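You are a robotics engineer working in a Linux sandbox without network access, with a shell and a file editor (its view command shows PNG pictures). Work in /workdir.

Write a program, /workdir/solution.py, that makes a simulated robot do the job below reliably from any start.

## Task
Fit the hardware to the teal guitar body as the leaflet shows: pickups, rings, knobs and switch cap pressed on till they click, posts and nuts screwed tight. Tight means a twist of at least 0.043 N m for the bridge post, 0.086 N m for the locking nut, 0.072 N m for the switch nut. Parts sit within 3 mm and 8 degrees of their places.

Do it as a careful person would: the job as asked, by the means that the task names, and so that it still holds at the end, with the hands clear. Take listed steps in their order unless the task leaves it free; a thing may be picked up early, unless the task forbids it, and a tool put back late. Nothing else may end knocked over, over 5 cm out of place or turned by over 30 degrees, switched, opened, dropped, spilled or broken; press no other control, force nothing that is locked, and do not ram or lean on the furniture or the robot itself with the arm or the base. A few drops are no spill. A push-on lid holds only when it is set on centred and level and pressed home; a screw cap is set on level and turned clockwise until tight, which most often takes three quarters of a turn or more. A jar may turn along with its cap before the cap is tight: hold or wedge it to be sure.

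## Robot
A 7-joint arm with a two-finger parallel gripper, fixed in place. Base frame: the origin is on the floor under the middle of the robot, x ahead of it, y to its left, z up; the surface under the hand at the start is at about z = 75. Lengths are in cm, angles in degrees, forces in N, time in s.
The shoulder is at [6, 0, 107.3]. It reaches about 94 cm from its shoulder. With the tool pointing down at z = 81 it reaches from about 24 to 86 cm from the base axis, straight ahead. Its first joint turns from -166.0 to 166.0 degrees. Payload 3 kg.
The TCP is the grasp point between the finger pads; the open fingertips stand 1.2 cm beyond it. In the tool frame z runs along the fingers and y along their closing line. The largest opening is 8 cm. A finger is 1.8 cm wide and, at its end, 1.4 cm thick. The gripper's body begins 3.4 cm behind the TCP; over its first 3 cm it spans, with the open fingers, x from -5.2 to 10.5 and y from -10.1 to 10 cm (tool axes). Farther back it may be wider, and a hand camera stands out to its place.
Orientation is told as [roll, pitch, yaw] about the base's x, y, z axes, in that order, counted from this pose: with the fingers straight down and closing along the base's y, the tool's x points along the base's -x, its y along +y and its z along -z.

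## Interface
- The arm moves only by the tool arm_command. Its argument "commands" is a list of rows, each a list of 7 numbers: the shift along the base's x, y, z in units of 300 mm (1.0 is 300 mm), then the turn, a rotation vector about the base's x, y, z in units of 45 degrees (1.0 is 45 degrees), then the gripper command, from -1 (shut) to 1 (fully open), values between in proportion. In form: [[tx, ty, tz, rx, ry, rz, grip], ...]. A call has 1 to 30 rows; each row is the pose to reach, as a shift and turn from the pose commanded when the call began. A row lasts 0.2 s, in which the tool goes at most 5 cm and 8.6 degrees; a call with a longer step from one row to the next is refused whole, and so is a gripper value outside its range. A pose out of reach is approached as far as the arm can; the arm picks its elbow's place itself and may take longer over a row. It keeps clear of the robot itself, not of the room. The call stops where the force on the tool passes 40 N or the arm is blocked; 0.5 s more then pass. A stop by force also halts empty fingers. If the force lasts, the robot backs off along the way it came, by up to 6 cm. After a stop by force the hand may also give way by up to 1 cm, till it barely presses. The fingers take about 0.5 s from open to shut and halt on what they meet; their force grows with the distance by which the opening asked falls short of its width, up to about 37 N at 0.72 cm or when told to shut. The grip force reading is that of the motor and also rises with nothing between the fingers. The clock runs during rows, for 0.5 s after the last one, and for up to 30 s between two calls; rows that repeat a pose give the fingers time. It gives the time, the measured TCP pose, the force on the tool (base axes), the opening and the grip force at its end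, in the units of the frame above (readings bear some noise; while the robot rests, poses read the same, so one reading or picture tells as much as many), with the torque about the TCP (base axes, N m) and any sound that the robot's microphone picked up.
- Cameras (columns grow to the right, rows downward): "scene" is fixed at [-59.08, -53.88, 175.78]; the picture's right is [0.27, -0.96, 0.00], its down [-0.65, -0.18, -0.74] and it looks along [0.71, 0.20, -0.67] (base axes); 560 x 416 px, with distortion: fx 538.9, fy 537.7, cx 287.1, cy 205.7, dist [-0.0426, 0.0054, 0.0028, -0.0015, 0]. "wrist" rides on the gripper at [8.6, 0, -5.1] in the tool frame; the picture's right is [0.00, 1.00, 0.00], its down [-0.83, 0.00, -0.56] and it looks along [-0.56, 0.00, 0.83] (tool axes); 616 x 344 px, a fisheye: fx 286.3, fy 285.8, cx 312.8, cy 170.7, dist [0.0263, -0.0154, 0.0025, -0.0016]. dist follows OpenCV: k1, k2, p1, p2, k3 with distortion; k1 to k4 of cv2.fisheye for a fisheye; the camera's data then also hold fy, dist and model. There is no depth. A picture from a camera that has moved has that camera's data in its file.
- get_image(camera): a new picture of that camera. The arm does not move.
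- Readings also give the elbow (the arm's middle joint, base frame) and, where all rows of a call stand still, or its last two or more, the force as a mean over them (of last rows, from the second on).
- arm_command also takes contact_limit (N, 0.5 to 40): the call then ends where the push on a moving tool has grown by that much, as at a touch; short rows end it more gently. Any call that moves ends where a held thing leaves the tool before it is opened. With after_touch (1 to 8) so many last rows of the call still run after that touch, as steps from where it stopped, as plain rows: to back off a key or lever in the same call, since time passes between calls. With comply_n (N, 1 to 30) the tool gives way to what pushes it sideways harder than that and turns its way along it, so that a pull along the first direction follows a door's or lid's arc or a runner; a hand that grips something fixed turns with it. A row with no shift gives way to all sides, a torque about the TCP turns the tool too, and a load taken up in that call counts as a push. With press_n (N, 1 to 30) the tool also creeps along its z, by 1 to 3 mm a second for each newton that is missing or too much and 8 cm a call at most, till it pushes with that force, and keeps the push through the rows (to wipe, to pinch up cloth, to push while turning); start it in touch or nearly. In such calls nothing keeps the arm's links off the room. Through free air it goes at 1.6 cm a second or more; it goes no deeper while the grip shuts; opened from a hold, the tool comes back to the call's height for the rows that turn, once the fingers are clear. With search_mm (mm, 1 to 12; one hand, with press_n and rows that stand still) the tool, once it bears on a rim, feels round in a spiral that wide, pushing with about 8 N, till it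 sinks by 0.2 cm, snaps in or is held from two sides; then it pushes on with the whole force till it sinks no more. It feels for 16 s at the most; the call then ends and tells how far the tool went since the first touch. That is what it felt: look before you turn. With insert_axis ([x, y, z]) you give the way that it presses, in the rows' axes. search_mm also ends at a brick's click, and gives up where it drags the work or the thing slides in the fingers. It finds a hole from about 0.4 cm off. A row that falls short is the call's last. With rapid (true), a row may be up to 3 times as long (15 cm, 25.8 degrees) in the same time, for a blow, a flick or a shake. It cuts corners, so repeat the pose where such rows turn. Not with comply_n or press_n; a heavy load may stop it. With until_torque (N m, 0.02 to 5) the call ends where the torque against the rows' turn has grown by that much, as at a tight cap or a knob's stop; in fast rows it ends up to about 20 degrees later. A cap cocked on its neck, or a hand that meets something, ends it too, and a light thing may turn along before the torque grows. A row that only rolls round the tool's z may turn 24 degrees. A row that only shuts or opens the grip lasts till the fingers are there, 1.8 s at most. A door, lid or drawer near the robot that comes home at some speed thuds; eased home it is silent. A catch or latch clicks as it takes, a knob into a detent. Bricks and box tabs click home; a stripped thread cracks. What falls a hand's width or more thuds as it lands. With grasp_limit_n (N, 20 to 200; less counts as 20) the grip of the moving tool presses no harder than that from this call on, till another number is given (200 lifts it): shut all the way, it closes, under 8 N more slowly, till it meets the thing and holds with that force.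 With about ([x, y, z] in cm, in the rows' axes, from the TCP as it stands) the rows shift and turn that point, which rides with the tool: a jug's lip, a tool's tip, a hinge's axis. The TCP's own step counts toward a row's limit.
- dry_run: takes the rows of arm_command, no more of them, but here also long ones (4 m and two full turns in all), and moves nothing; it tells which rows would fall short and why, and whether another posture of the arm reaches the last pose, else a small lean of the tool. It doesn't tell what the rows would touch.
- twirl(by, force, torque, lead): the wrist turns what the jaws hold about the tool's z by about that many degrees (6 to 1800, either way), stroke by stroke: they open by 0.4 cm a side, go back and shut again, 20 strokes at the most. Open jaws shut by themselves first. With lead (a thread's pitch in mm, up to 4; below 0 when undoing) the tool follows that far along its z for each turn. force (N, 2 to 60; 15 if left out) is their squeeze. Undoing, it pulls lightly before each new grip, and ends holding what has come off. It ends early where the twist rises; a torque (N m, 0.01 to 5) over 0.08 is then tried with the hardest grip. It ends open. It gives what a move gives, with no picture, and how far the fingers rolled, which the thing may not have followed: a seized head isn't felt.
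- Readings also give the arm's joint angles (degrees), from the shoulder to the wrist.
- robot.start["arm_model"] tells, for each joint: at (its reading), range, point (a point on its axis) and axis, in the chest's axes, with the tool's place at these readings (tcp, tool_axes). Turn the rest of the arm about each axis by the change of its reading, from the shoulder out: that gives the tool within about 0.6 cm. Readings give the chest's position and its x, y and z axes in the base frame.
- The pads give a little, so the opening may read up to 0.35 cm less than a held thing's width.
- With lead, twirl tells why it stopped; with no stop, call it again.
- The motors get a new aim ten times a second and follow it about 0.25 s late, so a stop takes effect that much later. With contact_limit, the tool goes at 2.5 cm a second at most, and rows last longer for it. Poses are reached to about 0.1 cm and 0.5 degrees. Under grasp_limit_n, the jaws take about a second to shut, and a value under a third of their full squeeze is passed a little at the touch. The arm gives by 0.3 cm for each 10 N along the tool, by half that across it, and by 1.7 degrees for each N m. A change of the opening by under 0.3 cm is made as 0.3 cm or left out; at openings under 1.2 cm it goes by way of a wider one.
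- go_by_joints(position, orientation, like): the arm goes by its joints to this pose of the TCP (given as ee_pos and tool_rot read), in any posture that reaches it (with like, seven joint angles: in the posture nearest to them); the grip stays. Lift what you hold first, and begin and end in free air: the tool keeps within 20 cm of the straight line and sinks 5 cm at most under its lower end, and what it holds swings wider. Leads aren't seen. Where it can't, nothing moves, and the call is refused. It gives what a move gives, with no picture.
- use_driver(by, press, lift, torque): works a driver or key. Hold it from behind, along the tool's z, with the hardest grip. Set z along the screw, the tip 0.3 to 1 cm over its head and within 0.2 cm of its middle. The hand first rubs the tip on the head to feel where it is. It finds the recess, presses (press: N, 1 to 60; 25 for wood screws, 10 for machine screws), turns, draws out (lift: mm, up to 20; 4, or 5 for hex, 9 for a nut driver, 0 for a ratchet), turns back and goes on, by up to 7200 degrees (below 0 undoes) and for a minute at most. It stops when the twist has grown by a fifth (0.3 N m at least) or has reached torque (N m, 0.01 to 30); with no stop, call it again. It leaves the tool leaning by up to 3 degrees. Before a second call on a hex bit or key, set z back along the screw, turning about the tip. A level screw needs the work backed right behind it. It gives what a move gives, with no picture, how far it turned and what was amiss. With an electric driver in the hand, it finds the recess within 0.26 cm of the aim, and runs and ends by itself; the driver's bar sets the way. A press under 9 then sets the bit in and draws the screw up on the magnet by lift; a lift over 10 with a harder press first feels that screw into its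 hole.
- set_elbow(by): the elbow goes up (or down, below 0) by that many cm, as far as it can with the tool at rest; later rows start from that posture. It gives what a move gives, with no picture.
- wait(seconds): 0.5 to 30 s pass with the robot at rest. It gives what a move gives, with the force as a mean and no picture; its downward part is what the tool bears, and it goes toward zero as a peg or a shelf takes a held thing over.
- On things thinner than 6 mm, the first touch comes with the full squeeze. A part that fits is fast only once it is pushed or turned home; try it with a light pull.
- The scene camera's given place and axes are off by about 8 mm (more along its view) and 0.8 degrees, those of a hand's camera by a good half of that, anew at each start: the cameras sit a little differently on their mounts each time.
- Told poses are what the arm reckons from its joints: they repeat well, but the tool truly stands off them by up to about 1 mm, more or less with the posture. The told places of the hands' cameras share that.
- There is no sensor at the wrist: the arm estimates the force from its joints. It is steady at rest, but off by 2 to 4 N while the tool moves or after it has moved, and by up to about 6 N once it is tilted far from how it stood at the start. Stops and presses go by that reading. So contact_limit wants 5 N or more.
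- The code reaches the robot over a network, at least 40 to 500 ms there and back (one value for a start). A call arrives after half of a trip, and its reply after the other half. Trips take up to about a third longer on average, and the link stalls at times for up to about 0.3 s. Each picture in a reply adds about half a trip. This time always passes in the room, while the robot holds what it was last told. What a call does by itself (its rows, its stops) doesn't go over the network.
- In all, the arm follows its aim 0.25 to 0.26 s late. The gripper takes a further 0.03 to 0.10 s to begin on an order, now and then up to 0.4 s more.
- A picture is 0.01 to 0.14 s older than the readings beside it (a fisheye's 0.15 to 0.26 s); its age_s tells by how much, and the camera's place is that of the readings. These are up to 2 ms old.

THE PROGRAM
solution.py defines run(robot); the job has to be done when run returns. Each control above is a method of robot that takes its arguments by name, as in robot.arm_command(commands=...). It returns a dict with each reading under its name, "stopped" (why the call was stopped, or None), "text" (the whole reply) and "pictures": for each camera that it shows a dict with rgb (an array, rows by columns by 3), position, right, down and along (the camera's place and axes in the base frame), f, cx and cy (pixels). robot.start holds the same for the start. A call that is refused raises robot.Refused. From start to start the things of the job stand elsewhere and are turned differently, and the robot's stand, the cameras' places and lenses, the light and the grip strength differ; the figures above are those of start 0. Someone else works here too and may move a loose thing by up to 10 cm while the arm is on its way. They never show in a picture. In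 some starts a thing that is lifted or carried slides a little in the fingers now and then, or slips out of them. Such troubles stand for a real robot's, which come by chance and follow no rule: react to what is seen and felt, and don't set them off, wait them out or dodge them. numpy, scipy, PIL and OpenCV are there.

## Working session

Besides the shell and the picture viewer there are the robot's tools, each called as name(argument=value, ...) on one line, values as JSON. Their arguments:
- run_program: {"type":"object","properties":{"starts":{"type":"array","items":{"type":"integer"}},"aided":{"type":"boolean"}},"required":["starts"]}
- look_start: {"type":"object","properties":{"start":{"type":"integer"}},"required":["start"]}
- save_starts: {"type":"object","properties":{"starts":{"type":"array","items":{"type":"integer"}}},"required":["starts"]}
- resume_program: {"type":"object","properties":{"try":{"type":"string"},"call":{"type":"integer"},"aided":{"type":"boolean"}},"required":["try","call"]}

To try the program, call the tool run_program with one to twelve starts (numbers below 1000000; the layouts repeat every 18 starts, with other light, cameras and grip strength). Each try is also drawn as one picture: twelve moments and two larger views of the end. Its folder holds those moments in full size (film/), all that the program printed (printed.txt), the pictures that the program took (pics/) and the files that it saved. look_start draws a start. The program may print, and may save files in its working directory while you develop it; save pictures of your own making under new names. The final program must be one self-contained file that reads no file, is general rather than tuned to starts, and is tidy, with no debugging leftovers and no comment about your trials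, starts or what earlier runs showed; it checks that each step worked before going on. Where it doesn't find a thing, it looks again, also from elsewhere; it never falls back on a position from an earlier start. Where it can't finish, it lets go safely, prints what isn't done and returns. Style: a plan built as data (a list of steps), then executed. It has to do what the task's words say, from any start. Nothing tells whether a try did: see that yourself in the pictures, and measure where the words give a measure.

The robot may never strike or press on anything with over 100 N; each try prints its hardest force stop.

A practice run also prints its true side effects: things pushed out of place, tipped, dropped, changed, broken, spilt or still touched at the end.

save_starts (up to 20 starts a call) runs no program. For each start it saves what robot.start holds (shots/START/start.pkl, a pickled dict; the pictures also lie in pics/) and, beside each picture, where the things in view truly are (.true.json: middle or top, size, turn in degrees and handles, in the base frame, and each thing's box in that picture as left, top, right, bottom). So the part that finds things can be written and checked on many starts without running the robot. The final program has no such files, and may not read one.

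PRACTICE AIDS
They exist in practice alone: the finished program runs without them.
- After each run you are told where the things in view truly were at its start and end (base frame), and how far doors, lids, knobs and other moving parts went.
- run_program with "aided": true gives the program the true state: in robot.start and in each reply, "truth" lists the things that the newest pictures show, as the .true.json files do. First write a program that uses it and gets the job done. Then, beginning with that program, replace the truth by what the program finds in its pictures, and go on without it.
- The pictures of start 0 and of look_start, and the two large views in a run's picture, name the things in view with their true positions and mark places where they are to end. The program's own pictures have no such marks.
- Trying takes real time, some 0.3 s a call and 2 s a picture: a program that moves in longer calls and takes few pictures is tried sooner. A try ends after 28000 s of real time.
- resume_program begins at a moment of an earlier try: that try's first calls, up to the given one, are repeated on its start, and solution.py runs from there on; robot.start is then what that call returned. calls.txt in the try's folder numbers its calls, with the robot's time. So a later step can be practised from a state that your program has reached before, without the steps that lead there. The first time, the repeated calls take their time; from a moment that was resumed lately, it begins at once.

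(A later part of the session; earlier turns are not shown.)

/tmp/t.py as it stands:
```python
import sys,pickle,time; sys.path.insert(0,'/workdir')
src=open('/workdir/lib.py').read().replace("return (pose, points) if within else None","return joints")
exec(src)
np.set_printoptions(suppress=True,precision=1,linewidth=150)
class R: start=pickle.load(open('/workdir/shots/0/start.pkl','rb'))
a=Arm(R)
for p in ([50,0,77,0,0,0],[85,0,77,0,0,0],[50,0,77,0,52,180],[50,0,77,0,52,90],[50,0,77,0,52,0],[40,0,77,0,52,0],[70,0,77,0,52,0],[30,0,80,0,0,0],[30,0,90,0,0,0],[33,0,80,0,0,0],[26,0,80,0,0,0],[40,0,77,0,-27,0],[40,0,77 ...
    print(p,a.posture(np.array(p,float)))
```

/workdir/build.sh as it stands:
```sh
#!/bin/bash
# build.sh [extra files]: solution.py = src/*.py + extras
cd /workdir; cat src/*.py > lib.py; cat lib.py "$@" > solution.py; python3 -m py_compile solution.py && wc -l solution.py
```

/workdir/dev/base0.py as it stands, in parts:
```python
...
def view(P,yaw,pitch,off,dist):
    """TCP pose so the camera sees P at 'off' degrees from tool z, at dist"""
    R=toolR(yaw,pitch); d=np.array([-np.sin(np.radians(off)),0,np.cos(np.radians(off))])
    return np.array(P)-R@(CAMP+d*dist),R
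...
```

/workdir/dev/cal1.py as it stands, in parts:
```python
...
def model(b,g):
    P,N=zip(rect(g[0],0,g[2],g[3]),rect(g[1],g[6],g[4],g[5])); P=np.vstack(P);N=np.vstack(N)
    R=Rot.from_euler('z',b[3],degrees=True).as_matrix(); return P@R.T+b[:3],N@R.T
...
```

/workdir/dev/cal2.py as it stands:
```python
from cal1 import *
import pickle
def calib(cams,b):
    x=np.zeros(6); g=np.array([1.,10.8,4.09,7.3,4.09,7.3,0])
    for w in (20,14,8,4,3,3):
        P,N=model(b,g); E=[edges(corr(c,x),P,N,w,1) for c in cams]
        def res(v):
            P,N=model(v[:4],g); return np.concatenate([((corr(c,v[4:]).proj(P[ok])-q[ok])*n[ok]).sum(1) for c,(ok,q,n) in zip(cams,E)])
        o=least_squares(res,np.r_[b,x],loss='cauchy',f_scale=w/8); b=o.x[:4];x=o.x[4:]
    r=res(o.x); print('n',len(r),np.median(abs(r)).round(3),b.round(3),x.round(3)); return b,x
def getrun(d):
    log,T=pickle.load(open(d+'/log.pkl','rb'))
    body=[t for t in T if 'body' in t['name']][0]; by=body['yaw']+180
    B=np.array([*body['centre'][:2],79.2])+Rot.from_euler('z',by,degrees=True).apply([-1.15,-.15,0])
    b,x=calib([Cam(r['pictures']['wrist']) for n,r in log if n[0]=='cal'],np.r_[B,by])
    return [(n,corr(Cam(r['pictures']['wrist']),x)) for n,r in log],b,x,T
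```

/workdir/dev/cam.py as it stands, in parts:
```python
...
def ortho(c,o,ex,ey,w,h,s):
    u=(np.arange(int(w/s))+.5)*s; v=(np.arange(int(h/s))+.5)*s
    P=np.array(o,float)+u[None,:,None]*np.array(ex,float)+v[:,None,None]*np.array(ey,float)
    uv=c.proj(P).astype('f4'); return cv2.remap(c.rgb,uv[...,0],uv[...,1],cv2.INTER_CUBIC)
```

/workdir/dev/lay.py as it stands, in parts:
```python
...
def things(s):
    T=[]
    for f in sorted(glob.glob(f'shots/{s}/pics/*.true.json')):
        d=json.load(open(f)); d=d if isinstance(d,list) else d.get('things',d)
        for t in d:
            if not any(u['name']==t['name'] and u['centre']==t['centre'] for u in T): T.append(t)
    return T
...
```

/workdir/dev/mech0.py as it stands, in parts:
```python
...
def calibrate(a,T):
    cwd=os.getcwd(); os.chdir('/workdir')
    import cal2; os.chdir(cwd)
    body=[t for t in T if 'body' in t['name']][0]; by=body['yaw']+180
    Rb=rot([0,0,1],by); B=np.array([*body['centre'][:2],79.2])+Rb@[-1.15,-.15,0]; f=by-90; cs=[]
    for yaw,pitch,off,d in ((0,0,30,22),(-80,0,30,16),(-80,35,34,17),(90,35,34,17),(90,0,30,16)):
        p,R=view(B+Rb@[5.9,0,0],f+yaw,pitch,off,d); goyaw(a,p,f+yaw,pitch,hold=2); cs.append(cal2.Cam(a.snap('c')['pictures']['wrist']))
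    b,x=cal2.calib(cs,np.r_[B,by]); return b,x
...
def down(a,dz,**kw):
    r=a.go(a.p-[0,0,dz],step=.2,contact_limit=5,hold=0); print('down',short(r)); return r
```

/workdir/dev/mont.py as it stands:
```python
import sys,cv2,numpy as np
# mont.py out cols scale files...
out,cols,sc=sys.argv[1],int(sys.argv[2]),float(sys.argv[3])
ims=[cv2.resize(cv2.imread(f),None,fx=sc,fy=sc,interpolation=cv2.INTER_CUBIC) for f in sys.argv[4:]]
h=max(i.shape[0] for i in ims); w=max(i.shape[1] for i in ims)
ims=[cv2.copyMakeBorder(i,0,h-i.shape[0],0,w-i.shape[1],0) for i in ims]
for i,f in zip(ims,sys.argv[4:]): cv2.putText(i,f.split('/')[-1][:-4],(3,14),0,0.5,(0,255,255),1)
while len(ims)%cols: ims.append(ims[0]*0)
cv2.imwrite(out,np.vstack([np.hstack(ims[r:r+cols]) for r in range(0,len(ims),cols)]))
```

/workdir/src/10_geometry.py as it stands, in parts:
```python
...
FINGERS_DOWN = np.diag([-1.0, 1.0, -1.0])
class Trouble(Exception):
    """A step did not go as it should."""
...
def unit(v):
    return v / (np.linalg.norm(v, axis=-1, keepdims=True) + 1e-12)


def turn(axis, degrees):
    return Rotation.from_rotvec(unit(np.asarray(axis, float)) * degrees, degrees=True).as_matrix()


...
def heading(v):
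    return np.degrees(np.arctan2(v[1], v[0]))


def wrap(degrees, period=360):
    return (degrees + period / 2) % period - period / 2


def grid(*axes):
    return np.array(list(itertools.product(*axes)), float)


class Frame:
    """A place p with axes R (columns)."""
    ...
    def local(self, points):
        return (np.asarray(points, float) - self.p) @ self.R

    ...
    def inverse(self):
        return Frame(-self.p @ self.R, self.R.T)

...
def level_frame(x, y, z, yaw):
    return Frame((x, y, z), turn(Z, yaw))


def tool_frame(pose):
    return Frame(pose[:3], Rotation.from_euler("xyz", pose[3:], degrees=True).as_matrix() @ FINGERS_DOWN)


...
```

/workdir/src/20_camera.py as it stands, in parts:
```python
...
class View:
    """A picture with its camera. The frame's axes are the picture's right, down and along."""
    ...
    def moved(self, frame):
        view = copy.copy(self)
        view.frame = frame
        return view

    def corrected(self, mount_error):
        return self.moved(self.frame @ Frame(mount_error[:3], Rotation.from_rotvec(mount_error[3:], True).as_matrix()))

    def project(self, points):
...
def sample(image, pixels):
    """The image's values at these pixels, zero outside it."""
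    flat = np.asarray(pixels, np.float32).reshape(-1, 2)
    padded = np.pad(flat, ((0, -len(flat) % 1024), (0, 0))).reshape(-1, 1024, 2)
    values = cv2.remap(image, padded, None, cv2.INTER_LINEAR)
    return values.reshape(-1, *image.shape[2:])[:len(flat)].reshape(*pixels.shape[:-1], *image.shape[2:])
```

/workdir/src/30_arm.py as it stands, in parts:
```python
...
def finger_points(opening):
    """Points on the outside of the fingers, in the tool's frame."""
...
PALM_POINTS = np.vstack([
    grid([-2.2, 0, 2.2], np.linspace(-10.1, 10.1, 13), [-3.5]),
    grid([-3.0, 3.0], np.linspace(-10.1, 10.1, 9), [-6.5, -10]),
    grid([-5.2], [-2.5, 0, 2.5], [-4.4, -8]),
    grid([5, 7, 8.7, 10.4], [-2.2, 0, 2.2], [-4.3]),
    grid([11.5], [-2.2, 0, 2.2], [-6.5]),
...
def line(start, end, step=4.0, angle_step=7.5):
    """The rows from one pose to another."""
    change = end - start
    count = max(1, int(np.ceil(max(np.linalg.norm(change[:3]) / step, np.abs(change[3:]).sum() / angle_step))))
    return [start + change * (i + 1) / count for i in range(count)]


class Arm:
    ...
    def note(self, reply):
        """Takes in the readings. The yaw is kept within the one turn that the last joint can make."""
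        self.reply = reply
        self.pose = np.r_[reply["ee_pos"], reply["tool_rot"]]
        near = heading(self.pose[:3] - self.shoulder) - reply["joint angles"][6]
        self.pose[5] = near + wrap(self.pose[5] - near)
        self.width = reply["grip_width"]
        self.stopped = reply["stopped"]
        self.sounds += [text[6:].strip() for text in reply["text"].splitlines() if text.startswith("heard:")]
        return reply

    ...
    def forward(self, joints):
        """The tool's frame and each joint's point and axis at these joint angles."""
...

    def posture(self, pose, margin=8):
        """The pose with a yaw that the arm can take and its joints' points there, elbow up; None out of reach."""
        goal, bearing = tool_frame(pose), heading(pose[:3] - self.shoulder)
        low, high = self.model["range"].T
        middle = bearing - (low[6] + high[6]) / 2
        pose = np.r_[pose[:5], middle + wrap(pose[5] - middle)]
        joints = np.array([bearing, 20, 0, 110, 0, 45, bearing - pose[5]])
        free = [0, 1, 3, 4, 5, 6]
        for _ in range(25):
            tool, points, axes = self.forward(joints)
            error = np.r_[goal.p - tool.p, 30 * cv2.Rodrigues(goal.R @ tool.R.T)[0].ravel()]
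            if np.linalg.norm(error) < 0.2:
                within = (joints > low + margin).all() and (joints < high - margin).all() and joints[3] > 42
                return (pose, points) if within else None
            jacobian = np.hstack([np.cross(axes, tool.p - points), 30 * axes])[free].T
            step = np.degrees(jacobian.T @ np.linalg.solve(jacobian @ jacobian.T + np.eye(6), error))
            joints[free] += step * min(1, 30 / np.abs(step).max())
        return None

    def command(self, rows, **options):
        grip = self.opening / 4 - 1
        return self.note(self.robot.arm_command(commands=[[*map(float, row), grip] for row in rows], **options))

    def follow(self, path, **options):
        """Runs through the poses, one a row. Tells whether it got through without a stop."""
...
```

```bash
cd /workdir; python3 - <<'E'
s=open('src/30_arm.py').read()
a=s.index("    def posture("); b=s.index("    def command(")
s=s[:a]+'''    def posture(self, pose):
        """The pose with a yaw that the arm can take and its joints' points there, elbow up; None out of reach."""
        goal, bearing = tool_frame(pose), heading(pose[:3] - self.shoulder)
        low, high = self.model["range"].T + [[4, 4, 104, 36, 44, 8, 10], [-4, -4, -104, -3, -44, -8, -10]]
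        middle = bearing - (low[6] + high[6]) / 2
        pose = np.r_[pose[:5], middle + wrap(pose[5] - middle)]
        joints = np.array([bearing, 20, 3, 110, 0, 45, bearing - pose[5]])
        mobility = np.array([1, 1, 0.2, 1, 1, 1, 1])
        for _ in range(40):
            tool, points, axes = self.forward(joints)
            error = np.r_[goal.p - tool.p, 30 * cv2.Rodrigues(goal.R @ tool.R.T)[0].ravel()]
            if np.linalg.norm(error) < 0.2:
                return pose, points
            jacobian = np.hstack([np.cross(axes, tool.p - points), 30 * axes]).T
            free = mobility
            for _ in range(2):
                step = np.degrees(free * (jacobian.T @ np.linalg.solve(jacobian * free @ jacobian.T + np.eye(6), error)))
                free = free * ~((joints <= low) & (step < 0) | (joints >= high) & (step > 0))
            joints = np.clip(joints + step * min(1, 30 / np.abs(step).max()), low, high)
        return None

'''+s[b:]
open('src/30_arm.py','w').write(s)
E
./build.sh; sed -i 's/replace("return (pose, points) if within else None","return joints")/replace("return pose, points","return joints")/' /tmp/t.py; python3 /tmp/t.py
cat > /tmp/o.py <<'E'
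import sys; sys.path.insert(0,'/workdir/dev')
from cal2 import *
cs,b,x,T=getrun('runs/006_start4')
R=Rot.from_euler('z',b[3],degrees=True).as_matrix()
c=cs[0][1]
im=ortho(c,b[:3]+R@[-22,17,0],R[:,0],-R[:,1],46,34,.04)
for gx in range(-20,24,5): cv2.line(im,(int((gx+22)/.04),0),(int((gx+22)/.04),850),(255,255,0),1)
for gy in range(-15,17,5): cv2.line(im,(0,int((17-gy)/.04)),(1150,int((17-gy)/.04)),(255,255,0),1)
cv2.imwrite('pics/m.png',im[...,::-1])
E
python3 /tmp/o.py
```

```text
265 solution.py
[50, 0, 77, 0, 0, 0] [ -2.3  21.7   1.7 146.6  -3.1  11.7   2.2]
[85, 0, 77, 0, 0, 0] [-1.1 72.2  2.2 46.9 -2.4 61.   0.8]
[50, 0, 77, 0, 52, 180] None
[50, 0, 77, 0, 52, 90] [ 18.7  30.2  -3.3 132.5 -61.9  56.8 -20.5]
[50, 0, 77, 0, 52, 0] [ -2.2  42.9   2.3 105.2  -1.4  84.    1.1]
[40, 0, 77, 0, 52, 0] [ -2.6  32.    2.4 127.6  -1.3  72.5   1.1]
[70, 0, 77, 0, 52, 0] None
[30, 0, 80, 0, 0, 0] None
[30, 0, 90, 0, 0, 0] None
[33, 0, 80, 0, 0, 0] None
[26, 0, 80, 0, 0, 0] [-40.   11.1  60.  169.2 118.  -11.  -98.9]
[40, 0, 77, 0, -27, 0] None
[40, 0, 77, 0, -27, 180] [  -2.7   18.8    2.4  146.8   -1.3   41.4 -179.1]
[50, 0, 77, -55, 0, 90] None
n 511 0.151 [52.488  6.499 79.152 90.13 ] [ 0.122  0.079 -0.171  0.289 -0.168  0.361]
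```

View /workdir/pics/m.png

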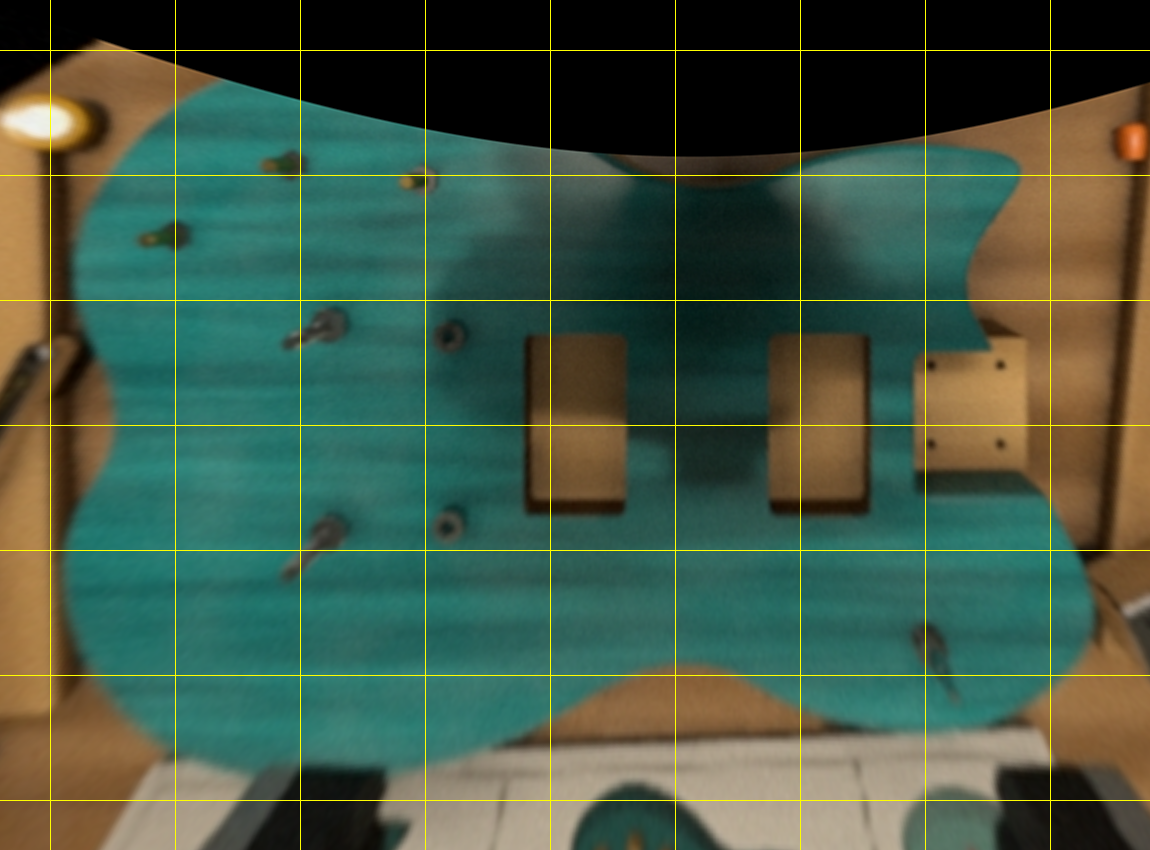

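```bash
cd /workdir; python3 - <<'E'
s=open('src/30_arm.py').read()
a=s.index("    def posture("); b=s.index("    def command(")
s=s[:a]+'''    def posture(self, pose):
        """The pose with a yaw that the arm can take, and the joint angles there, elbow up; None out of reach."""
        goal, bearing = tool_frame(pose), heading(pose[:3] - self.shoulder)
        low, high = self.model["range"].T + [[4, 4, 0, 36, 44, 6, 10], [-4, -4, 0, 20, -44, -6, -10]]
        middle = bearing - (low[6] + high[6]) / 2
        pose = np.r_[pose[:5], middle + wrap(pose[5] - middle)]
        joints = np.array([bearing, 20, 0, 110, 0, 45, bearing - pose[5]])
        free = [0, 1, 3, 4, 5, 6]
        for _ in range(25):
            tool, points, axes = self.forward(joints)
            error = np.r_[goal.p - tool.p, 30 * cv2.Rodrigues(goal.R @ tool.R.T)[0].ravel()]
            if np.linalg.norm(error) < 0.2:
                return (pose, joints) if (joints > low).all() and (joints < high).all() else None
            jacobian = np.hstack([np.cross(axes, tool.p - points), 30 * axes])[free].T
            step = np.degrees(jacobian.T @ np.linalg.solve(jacobian @ jacobian.T + np.eye(6), error))
            joints[free] += step * min(1, 30 / np.abs(step).max())
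        return None

'''+s[b:]
open('src/30_arm.py','w').write(s)
E
cat > src/35_relief.py <<'E'


# ---------------------------------------------------------------- keeping clear of things

class Relief:
    """The height of what stands on the table, on a grid in a level frame."""
    CELL = 0.2
    CORNER = np.array([-75.0, -45.0])
    SHAPE = (425, 750)

    def __init__(self, frame, floor):
        self.frame, self.floor = frame, floor
        self.heights = np.full(self.SHAPE, floor, np.float32)
        self.grown = {}

    def cells(self, points):
        cells = np.rint((self.frame.local(points)[..., :2] - self.CORNER) / self.CELL).astype(int)
        return np.clip(cells[..., 1], 0, self.SHAPE[0] - 1), np.clip(cells[..., 0], 0, self.SHAPE[1] - 1)

    def add_prism(self, outline):
        mask = np.zeros(self.SHAPE, np.uint8)
        cv2.fillPoly(mask, [np.stack(self.cells(outline)[::-1], -1).astype(np.int32)], 1)
        np.maximum(self.heights, mask * np.float32(outline[:, 2].max()), out=self.heights)

    def add_points(self, points):
        np.maximum.at(self.heights, self.cells(points), points[:, 2])

    def height(self, points, margin=0.0):
        """The highest thing within a margin of each point."""
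        size = 2 * int(round(margin / self.CELL)) + 1
        if size not in self.grown:
            self.grown[size] = cv2.dilate(self.heights, cv2.getStructuringElement(cv2.MORPH_ELLIPSE, (size, size)))
        return self.grown[size][self.cells(points)]

    def gap(self, points, margin=0.0):
        """How far a set of points stays above everything."""
        return (points[..., 2] - self.height(points, margin)).min(-1)


def route(arm, goal, relief, load=None):
    """The rows of a clear way to a pose: up, across as low as may be, and down."""
    start = arm.pose
    hand = np.vstack([PALM_POINTS, finger_points(arm.opening)[::3]] + ([] if load is None else [load]))
    axis = arm.shoulder[:2]
    inner = min(42, *(np.linalg.norm(pose[:2] - axis) for pose in (start, goal)))
    bearings = [heading(pose[:2] - axis) for pose in (start, goal)]
    for height, bulge in itertools.product(np.arange(min(start[2], goal[2]), relief.floor + 45), (0, 7, 14)):
        first, last = (np.r_[pose[:2], max(pose[2], height), pose[3:]] for pose in (start, goal))
        corners = []
        for t in np.linspace(0, 1, 2 + int(np.abs(last - first).max() / 6)):
            pose = first + (last - first) * t
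            away = pose[:2] - axis
            pose[:2] = axis + unit(away) * max(inner, np.linalg.norm(away) - bulge * np.sin(np.pi * t))
            pose[5] += heading(away) - np.interp(t, (0, 1), bearings)
            points = tool_frame(pose)(hand)
            if relief.gap(points, 1.4) < 1.0 or points[:, 2].min() < relief.floor + 4.5:
                break
            corners.append(pose)
        else:
            rows = line(start, first, 1.5) + [first]
            rows += [row for a, b in zip(corners, corners[1:]) for row in line(a, b)]
            return rows + [last] + line(last, goal, 1.5) + [goal]
    raise Trouble("there is no clear way for the hand")


def viewpoint(arm, lens, relief, target, distance, zenith, azimuth):
    """A pose from which the hand's camera sees the target from that side, or None.

    lens is a view whose frame is the camera's mount on the tool.
    """
    place = target + distance * turn(Z, azimuth) @ turn(Y, zenith) @ Z
    angles = grid((0, -20, 20), (-20, -10, 0, 10, 20, 30), azimuth + 180 + np.arange(-90, 91, 22.5))
    axes = Rotation.from_euler("xyz", angles, degrees=True).as_matrix() @ FINGERS_DOWN
    tcps = place - axes @ lens.frame.p
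    pixels = lens.project(np.einsum("nij,ni->nj", axes, target - tcps)) / lens.centre
    off = np.linalg.norm((pixels - [1, 0.8]) / [0.4, 0.45], axis=1)
    cost = off + np.abs(angles[:, :2]) @ [0.03, 0.02] + np.abs(wrap(angles[:, 2] - arm.pose[5])) / 150
    hand = np.vstack([PALM_POINTS, finger_points(arm.opening)])
    for i in np.argsort(cost):
        points = Frame(tcps[i], axes[i])(hand)
        if off[i] < 1 and relief.gap(points, 1.4) > 1.1 and points[:, 2].min() > relief.floor + 4.6:
            found = arm.posture(np.r_[tcps[i], angles[i]])
            if found and found[1][3] < 170:
                return found[0]
    return None
E
cat > exp/collect.py <<'E'

import pickle,time
OUT=np.array([(-12.8,13.9),(-16.4,11.8),(-18.6,8.6),(-19.1,5.8),(-17.4,0.2),(-19.4,-5.8),(-18.6,-9.8),(-15.6,-12.9),(-10,-14.3),(-2.8,-13),(2,-10.4),(5.4,-9.5),(8.8,-10.5),(14.8,-12.3),(19.6,-11),(21.8,-7.4),(19.3,2.85),(16.7,5.8),(18.8,10.2),(14,11.3),(6,9.6),(-3,13.2),(-9,14.5)])
def run(robot):
    arm=Arm(robot); T=robot.start['truth']; log=[]
    b=[t for t in T if 'body' in t['name']][0]; yaw=b['yaw']+180
    B=level_frame(*b['centre'][:2],79.2,yaw)@Frame((-1.15,-.1,0))
    rel=Relief(B,75.)
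    rel.add_prism(B(np.c_[OUT,np.full(len(OUT),2.4)]))
    rel.add_points(B(grid(np.arange(-26,32,.15),[-16],[-4.2])[:,None]+np.arange(0,31,.25)[:,None]*[0,-.5,.866]).reshape(-1,3))
    rel.add_prism(B(np.array([(-70,-31,90),(70,-31,90),(70,-44,90),(-70,-44,90)])))
    lens=View(robot.start['pictures']['wrist']); lens=lens.moved(arm.tool.inverse@lens.frame)
    seen={}
    def look(label,P,dist,zen,az,alts=(0,)):
        for d in alts:
            pose=viewpoint(arm,lens,rel,np.array(P,float),dist,zen,az+d)
            if pose is not None: break
        else:
            print('no view',label); return
        ok=arm.follow(route(arm,pose,rel))
        if not ok or np.abs(arm.pose-pose).max()>1: print('SHORT',label,pose.round(1),arm.pose,arm.stopped,arm.reply['joint angles'])
        r=robot.get_image(camera='wrist'); p=dict(r['pictures']['wrist']); p.pop('rgb')
        log.append(dict(label=label,P=np.array(P),pose=arm.pose.copy(),joints=arm.reply['joint angles'],cam=p,truth=r['truth'],t=arm.reply['t']))
        for t in r['truth']:
            L=seen.setdefault(t['name'],[])
            if not any(np.linalg.norm(np.subtract(u['centre'],t['centre']))<.6 for u in L): L.append(t)
    A=(0,30,-30,60,-60)
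    look('top',B((0,0,0)),32,15,yaw+90,A)
    for dist,zen,az in ((16,30,10),(17,0,10),(22,30,90),(17,0,180),(16,30,180)): look('cal',B((5.9,0,0)),dist,zen,yaw+az,A)
    look('leaflet',B((2,-22,5)),26,50,yaw+90,A)
    for sx in (1,-1):
        for x,y,az in ((27,-11,90),(40,-11,90+sx*-45),(42,0,90-sx*90),(40,11,90),(27,11,90+sx*45),(30,0,90)):
            look('survey',B((sx*x-(sx<0)*-2,y,-3.2)),23,18,yaw+az,A)
    parts=[t for n,L in seen.items() for t in L if 'body' not in n and 'rack' not in n and 'leaflet' not in n]
    parts.sort(key=lambda t:B.local(t['centre'])[0])
    for i,t in enumerate(parts):
        bear=heading(np.array(t['centre'])-arm.shoulder)
        for az in (90,210,330)[::1 if i%2 else -1]:
            look(t['name'],t['centre'],15 if max(t['size'])<4 else 17,30,bear+az,A)
    print({n:len(L) for n,L in seen.items()},arm.reply['t'])
    pickle.dump(log,open('log.pkl','wb'))
E
./build.sh exp/collect.py
```

```text
388 solution.py
```

run_program(starts=[0,13], aided=true)

```text
start 0: the program ran to its end; ended at 337 s after 139 calls; force stops 0; side effects: none; picture: runs/012_start0/film.png
truly, at the start (base frame, cm): teal guitar body middle [38.9, -21.2, 78.2], turned -135.0 degrees; tailpiece middle [16.6, -59.1, 76.7], turned -172.0 degrees; bridge middle [19.4, -52.0, 76.8], turned -129.0 degrees; switch plate middle [60.5, 11.0, 77.2], turned -135.0 degrees; bridge post middle [14.9, -43.2, 77.1], turned 142.0 degrees; bridge post middle [25.5, -48.1, 77.1], turned 58.0 degrees; locking nut middle [2.2, -40.3, 76.7], turned 19.0 degrees; locking nut middle [6.4, -36.8, 76.7], turned -35.0 degrees; chrome pickup middle [68.8, -13.6, 77.1], turned -169.0 degrees; black pickup middle [75.0, -6.9, 77.2], turned -121.0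 degrees; pickup ring middle [56.2, -0.4, 76.5], turned -16.0 degrees; pickup ring middle [70.2, 7.9, 76.3], turned -56.0 degrees; switch nut middle [66.1, 14.0, 75.4], turned 113.0 degrees; switch cap middle [68.5, -4.4, 76.7], turned -46.0 degrees; control knob middle [19.1, -41.0, 76.8], turned -28.0 degrees; control knob middle [3.5, -45.9, 76.8], turned -157.0 degrees
truly, at the end (base frame, cm): teal guitar body middle [38.9, -21.2, 78.2], turned -135.0 degrees; tailpiece middle [16.6, -59.1, 76.7], turned -172.0 degrees; bridge middle [19.4, -52.0, 76.8], turned -129.0 degrees; switch plate middle [60.5, 11.0, 77.2], turned -135.0 degrees; bridge post middle [14.9, -43.2, 77.1], turned 142.0 degrees; bridge post middle [25.5, -48.1, 77.1], turned 58.0 degrees; locking nut middle [2.2, -40.3, 76.7], turned 19.0 degrees; locking nut middle [6.4, -36.8, 76.7], turned -35.0 degrees; chrome pickup middle [68.8, -13.6, 77.1], turned -169.0 degrees; black pickup middle [75.0, -6.9, 77.2], turned -121.0 degrees; pickup ring middle [56.2, -0.4, 76.5], turned -16.0 degrees; pickup ring middle [70.2, 7.9, 76.3], turned -56.0 degrees; switch nut middle [66.1, 14.0, 75.4], turned 113.0 degrees; switch cap middle [68.5, -4.4, 76.7], turned -46.0 degrees; control knob middle [19.1, -41.0, 76.8], turned -28.0 degrees; control knob middle [3.5, -45.9, 76.8], turned -157.0 degrees
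{'teal guitar body': 1, 'tailpiece': 1, 'bridge': 1, 'switch plate': 1, 'bridge post': 2, 'locking nut': 2, 'chrome pickup': 1, 'black pickup': 1, 'pickup ring': 2, 'switch nut': 1, 'switch cap': 1, 'control knob': 3} 336.8

start 13: the program ran to its end; ended at 332 s after 133 calls; force stops 0; side effects: none; picture: runs/012_start13/film.png
truly, at the start (base frame, cm): teal guitar body middle [52.6, 17.5, 78.2], turned -90.0 degrees; tailpiece middle [61.0, -21.4, 76.7], turned -90.0 degrees; bridge middle [67.9, -5.0, 75.6], turned 92.0 degrees; switch plate middle [47.8, 57.3, 77.2], turned -97.0 degrees; bridge post middle [49.1, -6.9, 75.9], turned 28.0 degrees; bridge post middle [37.0, -20.5, 75.7], turned -130.0 degrees; locking nut middle [48.8, -25.3, 75.6], turned -153.0 degrees; locking nut middle [56.9, -6.7, 75.6], turned -5.0 degrees; chrome pickup middle [66.3, 46.8, 77.2], turned -43.0 degrees; black pickup middle [67.1, 59.6, 77.0], turned 57.0 degrees; pickup ring middle [55.4, 45.3, 76.5], turned -164.0 degrees; pickup ring middle [54.1, 58.1, 76.5], turned 160.0 degrees; switch nut middle [45.7, 42.4, 75.4], turned 68.0 degrees; switch cap middle [49.4, 49.9, 76.7], turned -75.0 degrees; control knob middle [53.3, -11.6, 76.8], turned -68.0 degrees; control knob middle [40.7, -7.9, 76.8], turned 44.0 degrees
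truly, at the end (base frame, cm): teal guitar body middle [52.6, 17.5, 78.2], turned -90.0 degrees; bridge middle [67.9, -5.0, 75.6], turned 92.0 degrees; switch plate middle [47.8, 57.3, 77.2], turned -97.0 degrees; bridge post middle [49.1, -6.9, 75.9], turned 28.0 degrees; locking nut middle [56.9, -6.7, 75.6], turned -5.0 degrees; chrome pickup middle [66.3, 46.8, 77.2], turned -43.0 degrees; black pickup middle [67.1, 59.6, 77.0], turned 57.0 degrees; pickup ring middle [55.4, 45.3, 76.5], turned -164.0 degrees; pickup ring middle [54.1, 58.1, 76.5], turned 160.0 degrees; switch nut middle [40.1, 40.8, 75.4], turned 59.0 degrees; switch cap middle [49.4, 49.9, 76.7], turned -75.0 degrees; control knob middle [53.3, -11.6, 76.8], turned -68.0 degrees; control knob middle [40.7, -7.9, 76.8], turned 44.0 degrees; pickup rack middle [55.6, 51.7, 76.3], turned -97.0 degrees; leaflet middle [79.5, 17.5, 88.3], turned -88.0 degrees
{'teal guitar body': 1, 'tailpiece': 1, 'bridge': 1, 'switch plate': 1, 'bridge post': 2, 'locking nut': 2, 'chrome pickup': 1, 'black pickup': 1, 'pickup ring': 2, 'switch nut': 2, 'switch cap': 1, 'control knob': 2} 332.1
```

```bash
cd /workdir; ls runs/012_start13/pics | head -5; python3 dev/mont.py pics/m.png 4 0.75 $(ls runs/012_start0/pics/*wrist.png | sed -n '2,21p'); du -sh runs/012_start0; df -h /workdir | tail -1
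```

```text
000_scene.json
000_scene.png
000_wrist.json
000_wrist.png
002_wrist.json
24M	runs/012_start0
/dev/vda        252G  1.7G   80G   3% /
```

View /workdir/pics/m.png

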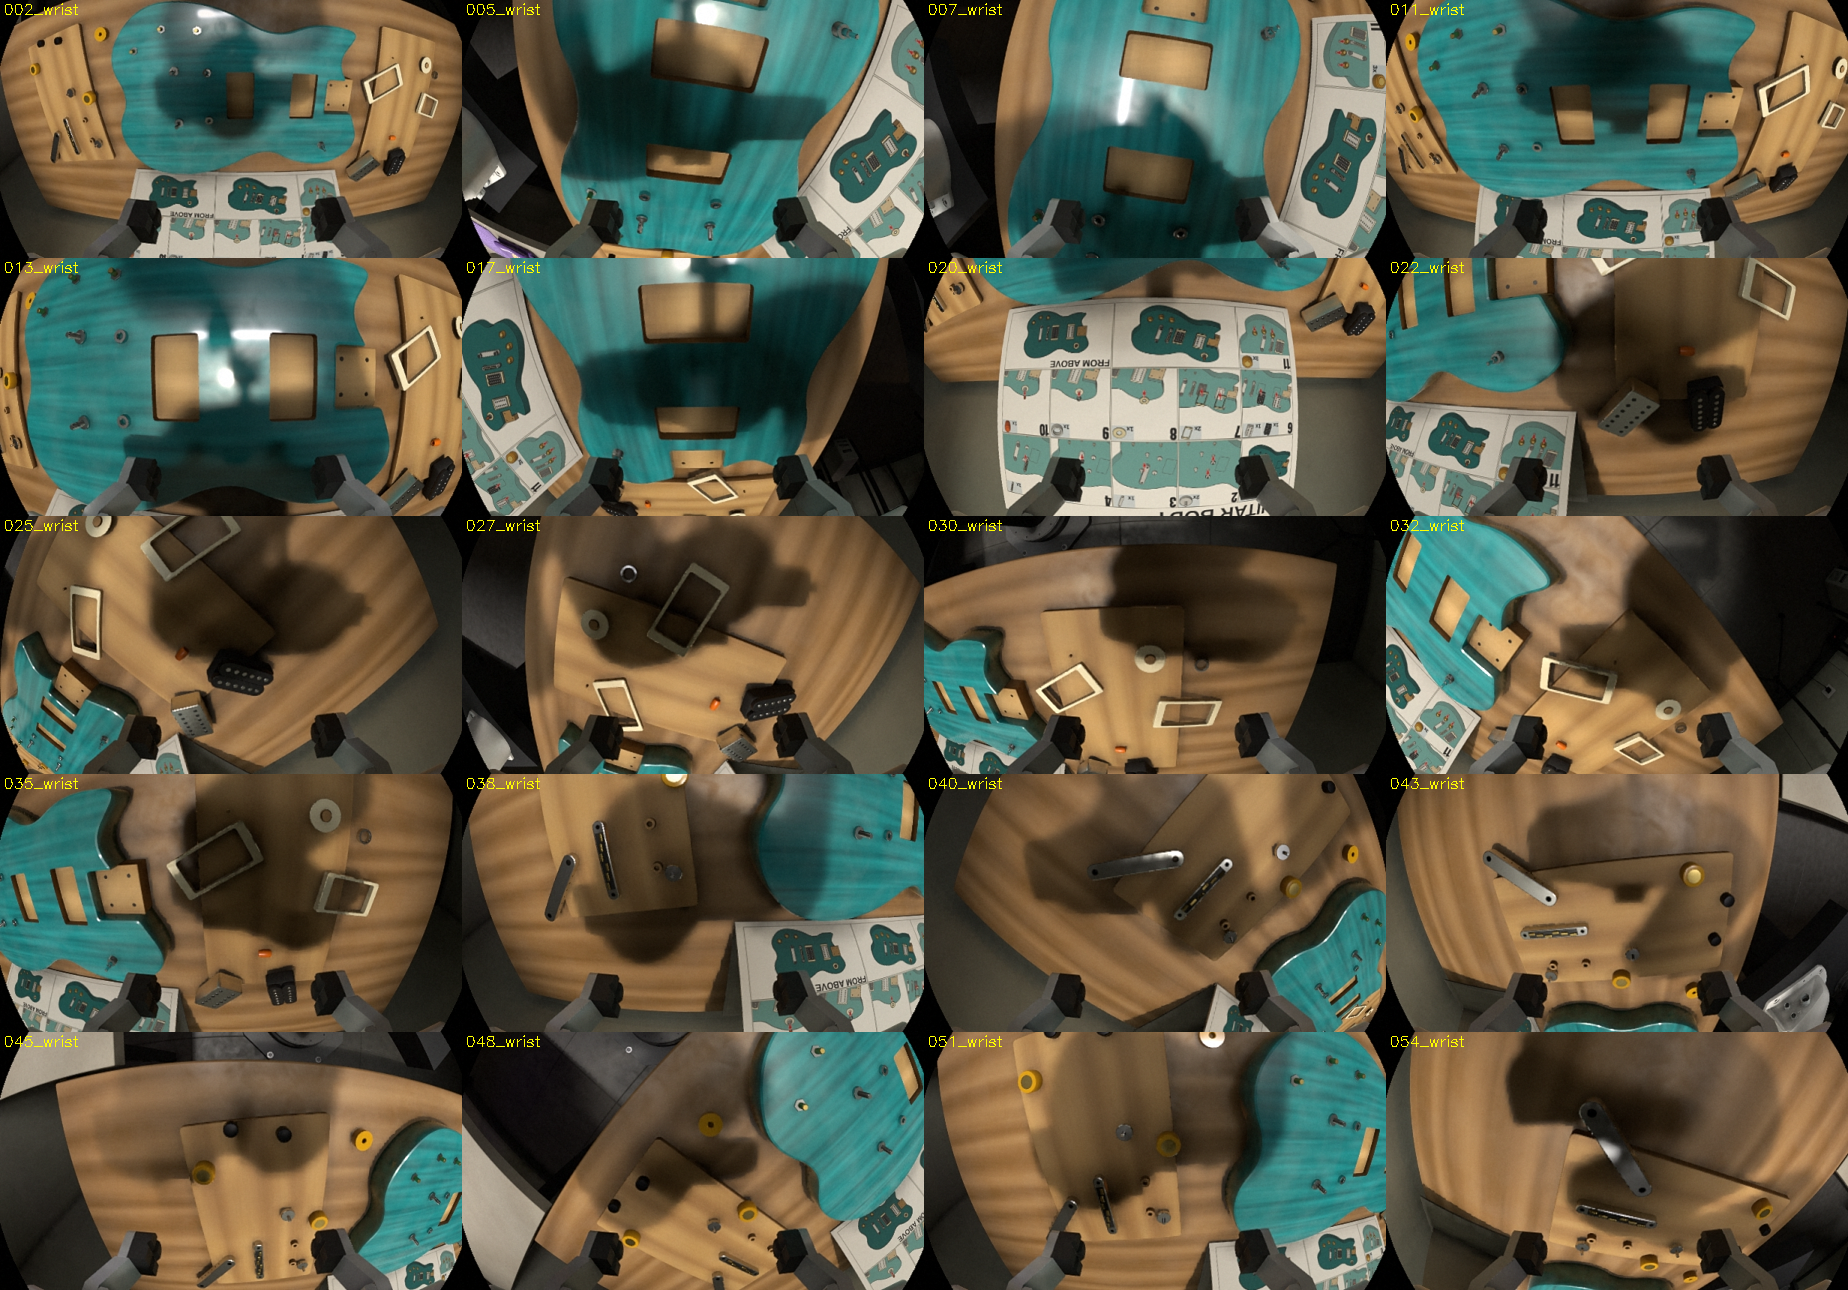

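```bash
cd /workdir
cat > src/50_body.py <<'E'


# ---------------------------------------------------------------- the body, and the hand's camera checked against it

TABLE_ABOUT = 75.0
BODY_THICKNESS = 4.2
BODY_OUTLINE = np.array([
    (-12.8, 13.9), (-16.4, 11.8), (-18.6, 8.6), (-19.1, 5.8), (-17.4, 0.2), (-19.4, -5.8), (-18.6, -9.8),
    (-15.6, -12.9), (-10, -14.3), (-2.8, -13), (2, -10.4), (5.4, -9.5), (8.8, -10.5), (14.8, -12.3), (19.6, -11),
    (21.8, -7.4), (19.6, -2.9), (19.6, 2.9), (16.7, 5.8), (18.8, 10.2), (14, 11.3), (6, 9.6), (-3, 13.2), (-9, 14.5)])
BRIDGE_CAVITY, NECK_CAVITY = 1.0, 10.8
CAVITY = (4.09, 7.3, 0.0)
BETWEEN_CAVITIES = ((BRIDGE_CAVITY + NECK_CAVITY) / 2, 0, 0)


def tealness(rgb):
    rgb = rgb.astype(np.float32)
    return (rgb[..., 1] + rgb[..., 2] - 2 * rgb[..., 0]) / (rgb.sum(-1) + 13)


def body_template(yaw, cell):
    """Positive where the body's top is teal, negative in its cavities and round it."""
    size = int(54 / cell) | 1
    corners = np.array([(-1, -1), (1, -1), (1, 1), (-1, 1)]) / 2
    holes = [corners * CAVITY[:2] + (x, 0) for x in (BRIDGE_CAVITY, NECK_CAVITY)] + [corners * (5, 5.7) + (17.1, 0)]
    image = np.zeros((size, size), np.float32)
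    shapes = [(BODY_OUTLINE * 1.15, -0.7), (BODY_OUTLINE, 1)] + [(hole, -2) for hole in holes]
    for outline, value in shapes:
        cv2.fillPoly(image, [np.rint(outline @ turn(Z, yaw)[:2, :2].T / cell + size // 2).astype(np.int32)], value)
    return image / np.maximum(image, 0).sum()


def find_body(views, near=None):
    """The body's frame to about a centimetre, and the share of its top that shows there."""
    z = TABLE_ABOUT + BODY_THICKNESS
    if near is None:
        cell, xs, ys, yaws = 1.0, np.arange(-30, 125), np.arange(-110, 110), np.arange(0, 360, 5)
    else:
        cell, yaws = 0.25, near.yaw + np.arange(-8, 8.1)
        xs, ys = (np.arange(-33, 33, cell) + middle for middle in near.p[:2])
    points = np.stack(np.broadcast_arrays(xs[None], ys[:, None], z), -1)
    teal = np.max([sample((tealness(view.rgb) > 0.2) * view.usable, view.project(points)) for view in views], 0)
    best = (-1, None)
    for yaw in yaws:
        template = body_template(yaw, cell)
        _, share, _, (column, row) = cv2.minMaxLoc(cv2.matchTemplate(teal, template, cv2.TM_CCORR))
        if share > best[0]:
            best = share, level_frame(*points[row + len(template) // 2, column + len(template) // 2], yaw)
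    return best[1], best[0]


def rim_points(view, body, blocks):
    """Points where the teal ends round the cavities, with their outward normals.

    blocks holds for each cavity's x the boxes (width, length, height) that stand there.
    """
    spots = np.array([(side, t) for side in (-1, 1) for t in np.linspace(-0.83, 0.83, 14)] +
                     [(t, side) for side in (-1, 1) for t in np.linspace(-0.7, 0.7, 8)])
    outward = np.c_[np.trunc(spots), np.zeros(len(spots))]
    eye = body.local(view.frame.p)
    points = []
    for x, boxes in blocks.items():
        edges = np.array([np.c_[spots * (w / 2, l / 2) + (x, 0), np.full(len(spots), z)]
                          for w, l, h in boxes for z in (0, h)])
        on_top = eye + (edges - eye) * eye[2] / (eye[2] - edges[..., 2:])
        points.append(edges[(on_top * outward).sum(-1).argmax(0), np.arange(len(spots))])
    return np.vstack(points), np.tile(outward, (len(blocks), 1))


def teal_edges(view, points, outward, reach):
    """Where the picture turns teal, within reach pixels of these points: which are found, their pixels, normals."""
    pixels = view.project(points)
    along = unit(view.project(points + 0.05 * np.cross(outward, Z)) - pixels)
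    normal = along[:, ::-1] * [-1, 1]
    normal *= np.sign(((view.project(points + 0.05 * outward) - pixels) * normal).sum(1, keepdims=True))
    offsets = np.arange(-reach - 3, reach + 3.1, 0.5)
    across = pixels[:, None] + normal[:, None] * offsets[:, None]
    image = view.rgb.astype(np.float32)
    colours = np.mean([sample(image, across + along[:, None] * k) for k in range(-2, 3)], 0)
    teal = tealness(colours)
    rise = teal[:, 8:] - teal[:, :-8]
    found = (rise.max(1) > 0.35) & (sample(view.usable, across).min(1) > 0.99)
    index, rows = rise.argmax(1) + 4, np.arange(len(points))[:, None]
    for _ in range(2):
        found &= (index >= 6) & (index < len(offsets) - 6)
        index = np.clip(index, 6, len(offsets) - 7)
        window = colours[rows, index[:, None] + np.arange(-6, 7)]
        inner, step = window[:, :2].mean(1), window[:, -2:].mean(1) - window[:, :2].mean(1)
        share = np.einsum("nkc,nc->nk", window[:, 2:-2] - inner[:, None], step) / ((step ** 2).sum(1)[:, None] + 1)
        edge = offsets[index] + (4.5 - share.sum(1)) / 2
        index = np.rint((edge - offsets[0]) * 2).astype(int)
    return found, pixels + normal * edge[:, None], normal


def fit_rims(views, body, blocks, calibrate=False):
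    """Fits the body's frame to the rims; to calibrate, also its height and the error of the camera's mount.

    Gives the frame, the mount's error and how many rim points agree.
    """
    state = np.r_[body.p[:2], body.yaw, body.p[2], np.zeros(6)]
    free = 10 if calibrate else 3

    def unpack(values):
        x, y, yaw, z, *mount_error = np.r_[values, state[free:]]
        return level_frame(x, y, z, yaw), [view.corrected(np.array(mount_error)) for view in views]

    def errors(values):
        frame, cameras = unpack(values)
        return np.concatenate([((camera.project(frame(points)) - pixels) * normals).sum(1)
                               for camera, (points, pixels, normals) in zip(cameras, matches)])

    for round_, reach in enumerate((14, 12, 8, 4, 3, 3)):
        frame, cameras = unpack(state[:free])
        matches = []
        for camera in cameras:
            seen = find_body([camera], frame)[0] if calibrate and round_ == 0 else frame
            points, outward = rim_points(camera, seen, blocks)
            found, pixels, normals = teal_edges(camera, seen(points), outward @ seen.R.T, reach)
            matches.append((points[found], pixels[found], normals[found]))
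        if sum(len(points) for points, _, _ in matches) < 20:
            return body, state[4:], 0
        state[:free] = least_squares(errors, state[:free], loss="cauchy", f_scale=reach / 8).x
    return unpack(state[:free])[0], state[4:], int((np.abs(errors(state[:free])) < 0.6).sum())
E
cat >> src/20_camera.py <<'E'


def unblocked(view, tool, opening):
    """The part of a picture of the hand's camera that shows neither the fingers nor the lens's dark rim."""
    height, width = view.usable.shape
    columns, rows = np.meshgrid(np.arange(width), np.arange(height))
    mask = (np.hypot(columns - view.centre[0], rows - view.centre[1]) < 1.03 * view.focal[0]).astype(np.float32)
    for side in (1, -1):
        for low, high, thick in ((-1.0, 1.2, 1.6), (-3.6, -0.8, 3.0)):
            corners = tool(grid((-1.2, 1.2), side * (opening / 2 + np.array([-0.2, thick])), (low, high)))
            cv2.fillConvexPoly(mask, cv2.convexHull(view.project(corners).astype(np.int32)), 0)
    return mask
E
./build.sh
cat > dev/ds.py <<'E'
import sys,glob,pickle,os; sys.path.insert(0,'/workdir')
from lib import *
np.set_printoptions(suppress=True,precision=2,linewidth=170)
def rd(s): return sorted(glob.glob(f'/workdir/runs/01[2-5]_start{s}'))[-1]
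def raw(s):
    d=rd(s); log=pickle.load(open(d+'/log.pkl','rb')); fs=sorted(glob.glob(d+'/pics/*wrist.png'))[1:]
    for e,f in zip(log,fs):
        v=View(dict(e['cam'],rgb=cv2.imread(f)[...,::-1].copy())); v.usable=unblocked(v,tool_frame(e['pose']),8); e['view']=v
    return log
def truebody(T):
    b=[t for t in T if 'body' in t['name']][0]
    return level_frame(*b['centre'][:2],79.2,b['yaw']+180)@Frame((-1.15,-.1,0))
def load(s):
    log=raw(s); f=rd(s)+'/cal.pkl'
    if not os.path.exists(f):
        b0=find_body([log[0]['view']],truebody(log[0]['truth']))[0]
        b,m,n=fit_rims([e['view'] for e in log if e['label']=='cal'],b0,{x:[CAVITY] for x in (BRIDGE_CAVITY,NECK_CAVITY)},True)
        pickle.dump((b.p,b.R,m,n),open(f,'wb'))
    p,R,m,n=pickle.load(open(f,'rb'))
    for e in log: e['view']=e['view'].corrected(m)
    return log,Frame(p,R)
E
cat > /tmp/t.py <<'E'
import sys,time; sys.path.insert(0,'/workdir/dev')
from ds import *
import lay
for s in range(18):
    st=pickle.load(open(f'/workdir/shots/{s}/start.pkl','rb')); vs=[View(p) for p in st['pictures'].values()]
    t=time.time(); b,sh=find_body(vs); T=truebody(lay.things(s)); print(s,round(sh,2),T.local(b.p),round(wrap(b.yaw-T.yaw),1),round(time.time()-t,2),end=' | ')
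for s in (0,13):
    t=time.time(); log,b=load(s); T=truebody(log[0]['truth']); print('\n',s,T.local(b.p),b.yaw-T.yaw,pickle.load(open(rd(s)+'/cal.pkl','rb'))[2:],time.time()-t)
    for e in log[1:6]:
        f,_,n=fit_rims([e['view']],b@level_frame(.3,-.2,0,1),{x:[CAVITY] for x in (BRIDGE_CAVITY,NECK_CAVITY)}); print(b.local(f.p).round(3)*10,round(f.yaw-b.yaw,2),n)
v=log[3]['view']; cv2.imwrite('/workdir/pics/m.png',(v.rgb*(.5+.5*v.usable[...,None]))[...,::-1]*1.5)
E
python3 /tmp/t.py
```

```text
482 solution.py
0 0.75 [2.07 0.88 0.  ] 5.0 0.05 | 1 0.81 [ 0.65 -0.3   0.  ] 0.0 0.04 | 2 0.83 [0.66 0.31 0.  ] 0.0 0.04 | 3 0.78 [-0.35 -0.3   0.  ] 0.0 0.04 | 4 0.73 [2.65 0.7  0.  ] 0.0 0.04 | 5 0.79 [-0.35  0.7   0.  ] 0.0 0.04 | 6 0.81 [ 0.02 -1.74  0.  ] 0.0 0.04 | 7 0.84 [ 0.65 -0.3   0.  ] 0.0 0.04 | 8 0.8 [0.65 0.7  0.  ] 0.0 0.04 | 9 0.68 [ 3.65 -0.3   0.  ] 0.0 0.04 | 10 0.83 [-0.35  0.7   0.  ] 0.0 0.04 | 11 0.81 [1.36 0.31 0.  ] 0.0 0.04 | 12 0.85 [0.09 0.31 0.  ] 0.0 0.04 | 13 0.8 [0.65 0.7  0.  ] 0.0 0.04 | 14 0.82 [-0.35 -0.3   0.  ] 0.0 0.04 | 15 0.79 [ 1.65 -0.3   0.  ] 0.0 0.04 | 16 0.77 [ 0.65 -0.3   0.  ] 0.0 0.05 | 17 0.71 [2.65 0.7  0.  ] 0.0 0.04 | 
 0 [ 0.07 -0.13  0.01] 0.23117214893868976 (array([-0.06, -0.5 , -0.1 , -0.35,  0.27,  0.39]), 396) 1.4199817180633545
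[-0.02  0.05  0.  ] -0.01 79
[0.11 0.08 0.  ] -0.04 78
[ 0.02 -0.2   0.  ] 0.1 88
[-0.05 -0.22  0.  ] 0.02 70
[-0.08  0.08  0.  ] 0.01 79

 13 [-0.02  0.18 -0.05] -0.5533752023767136 (array([-0.06, -0.5 , -0.18, -0.6 , -0.25,  0.07]), 394) 1.470311164855957
[0.04 0.09 0.  ] -0.04 81
[-0.09 -0.13  0.  ] -0.02 83
[-0.06 -0.06  0.  ] 0.03 88
[0.05 0.48 0.  ] -0.07 79
[ 0.08 -0.07  0.  ] 0.01 79[ WARN:0@4.416] global loadsave.cpp:1063 imwrite_ Unsupported depth image for selected encoder is fallbacked to CV_8U.
```

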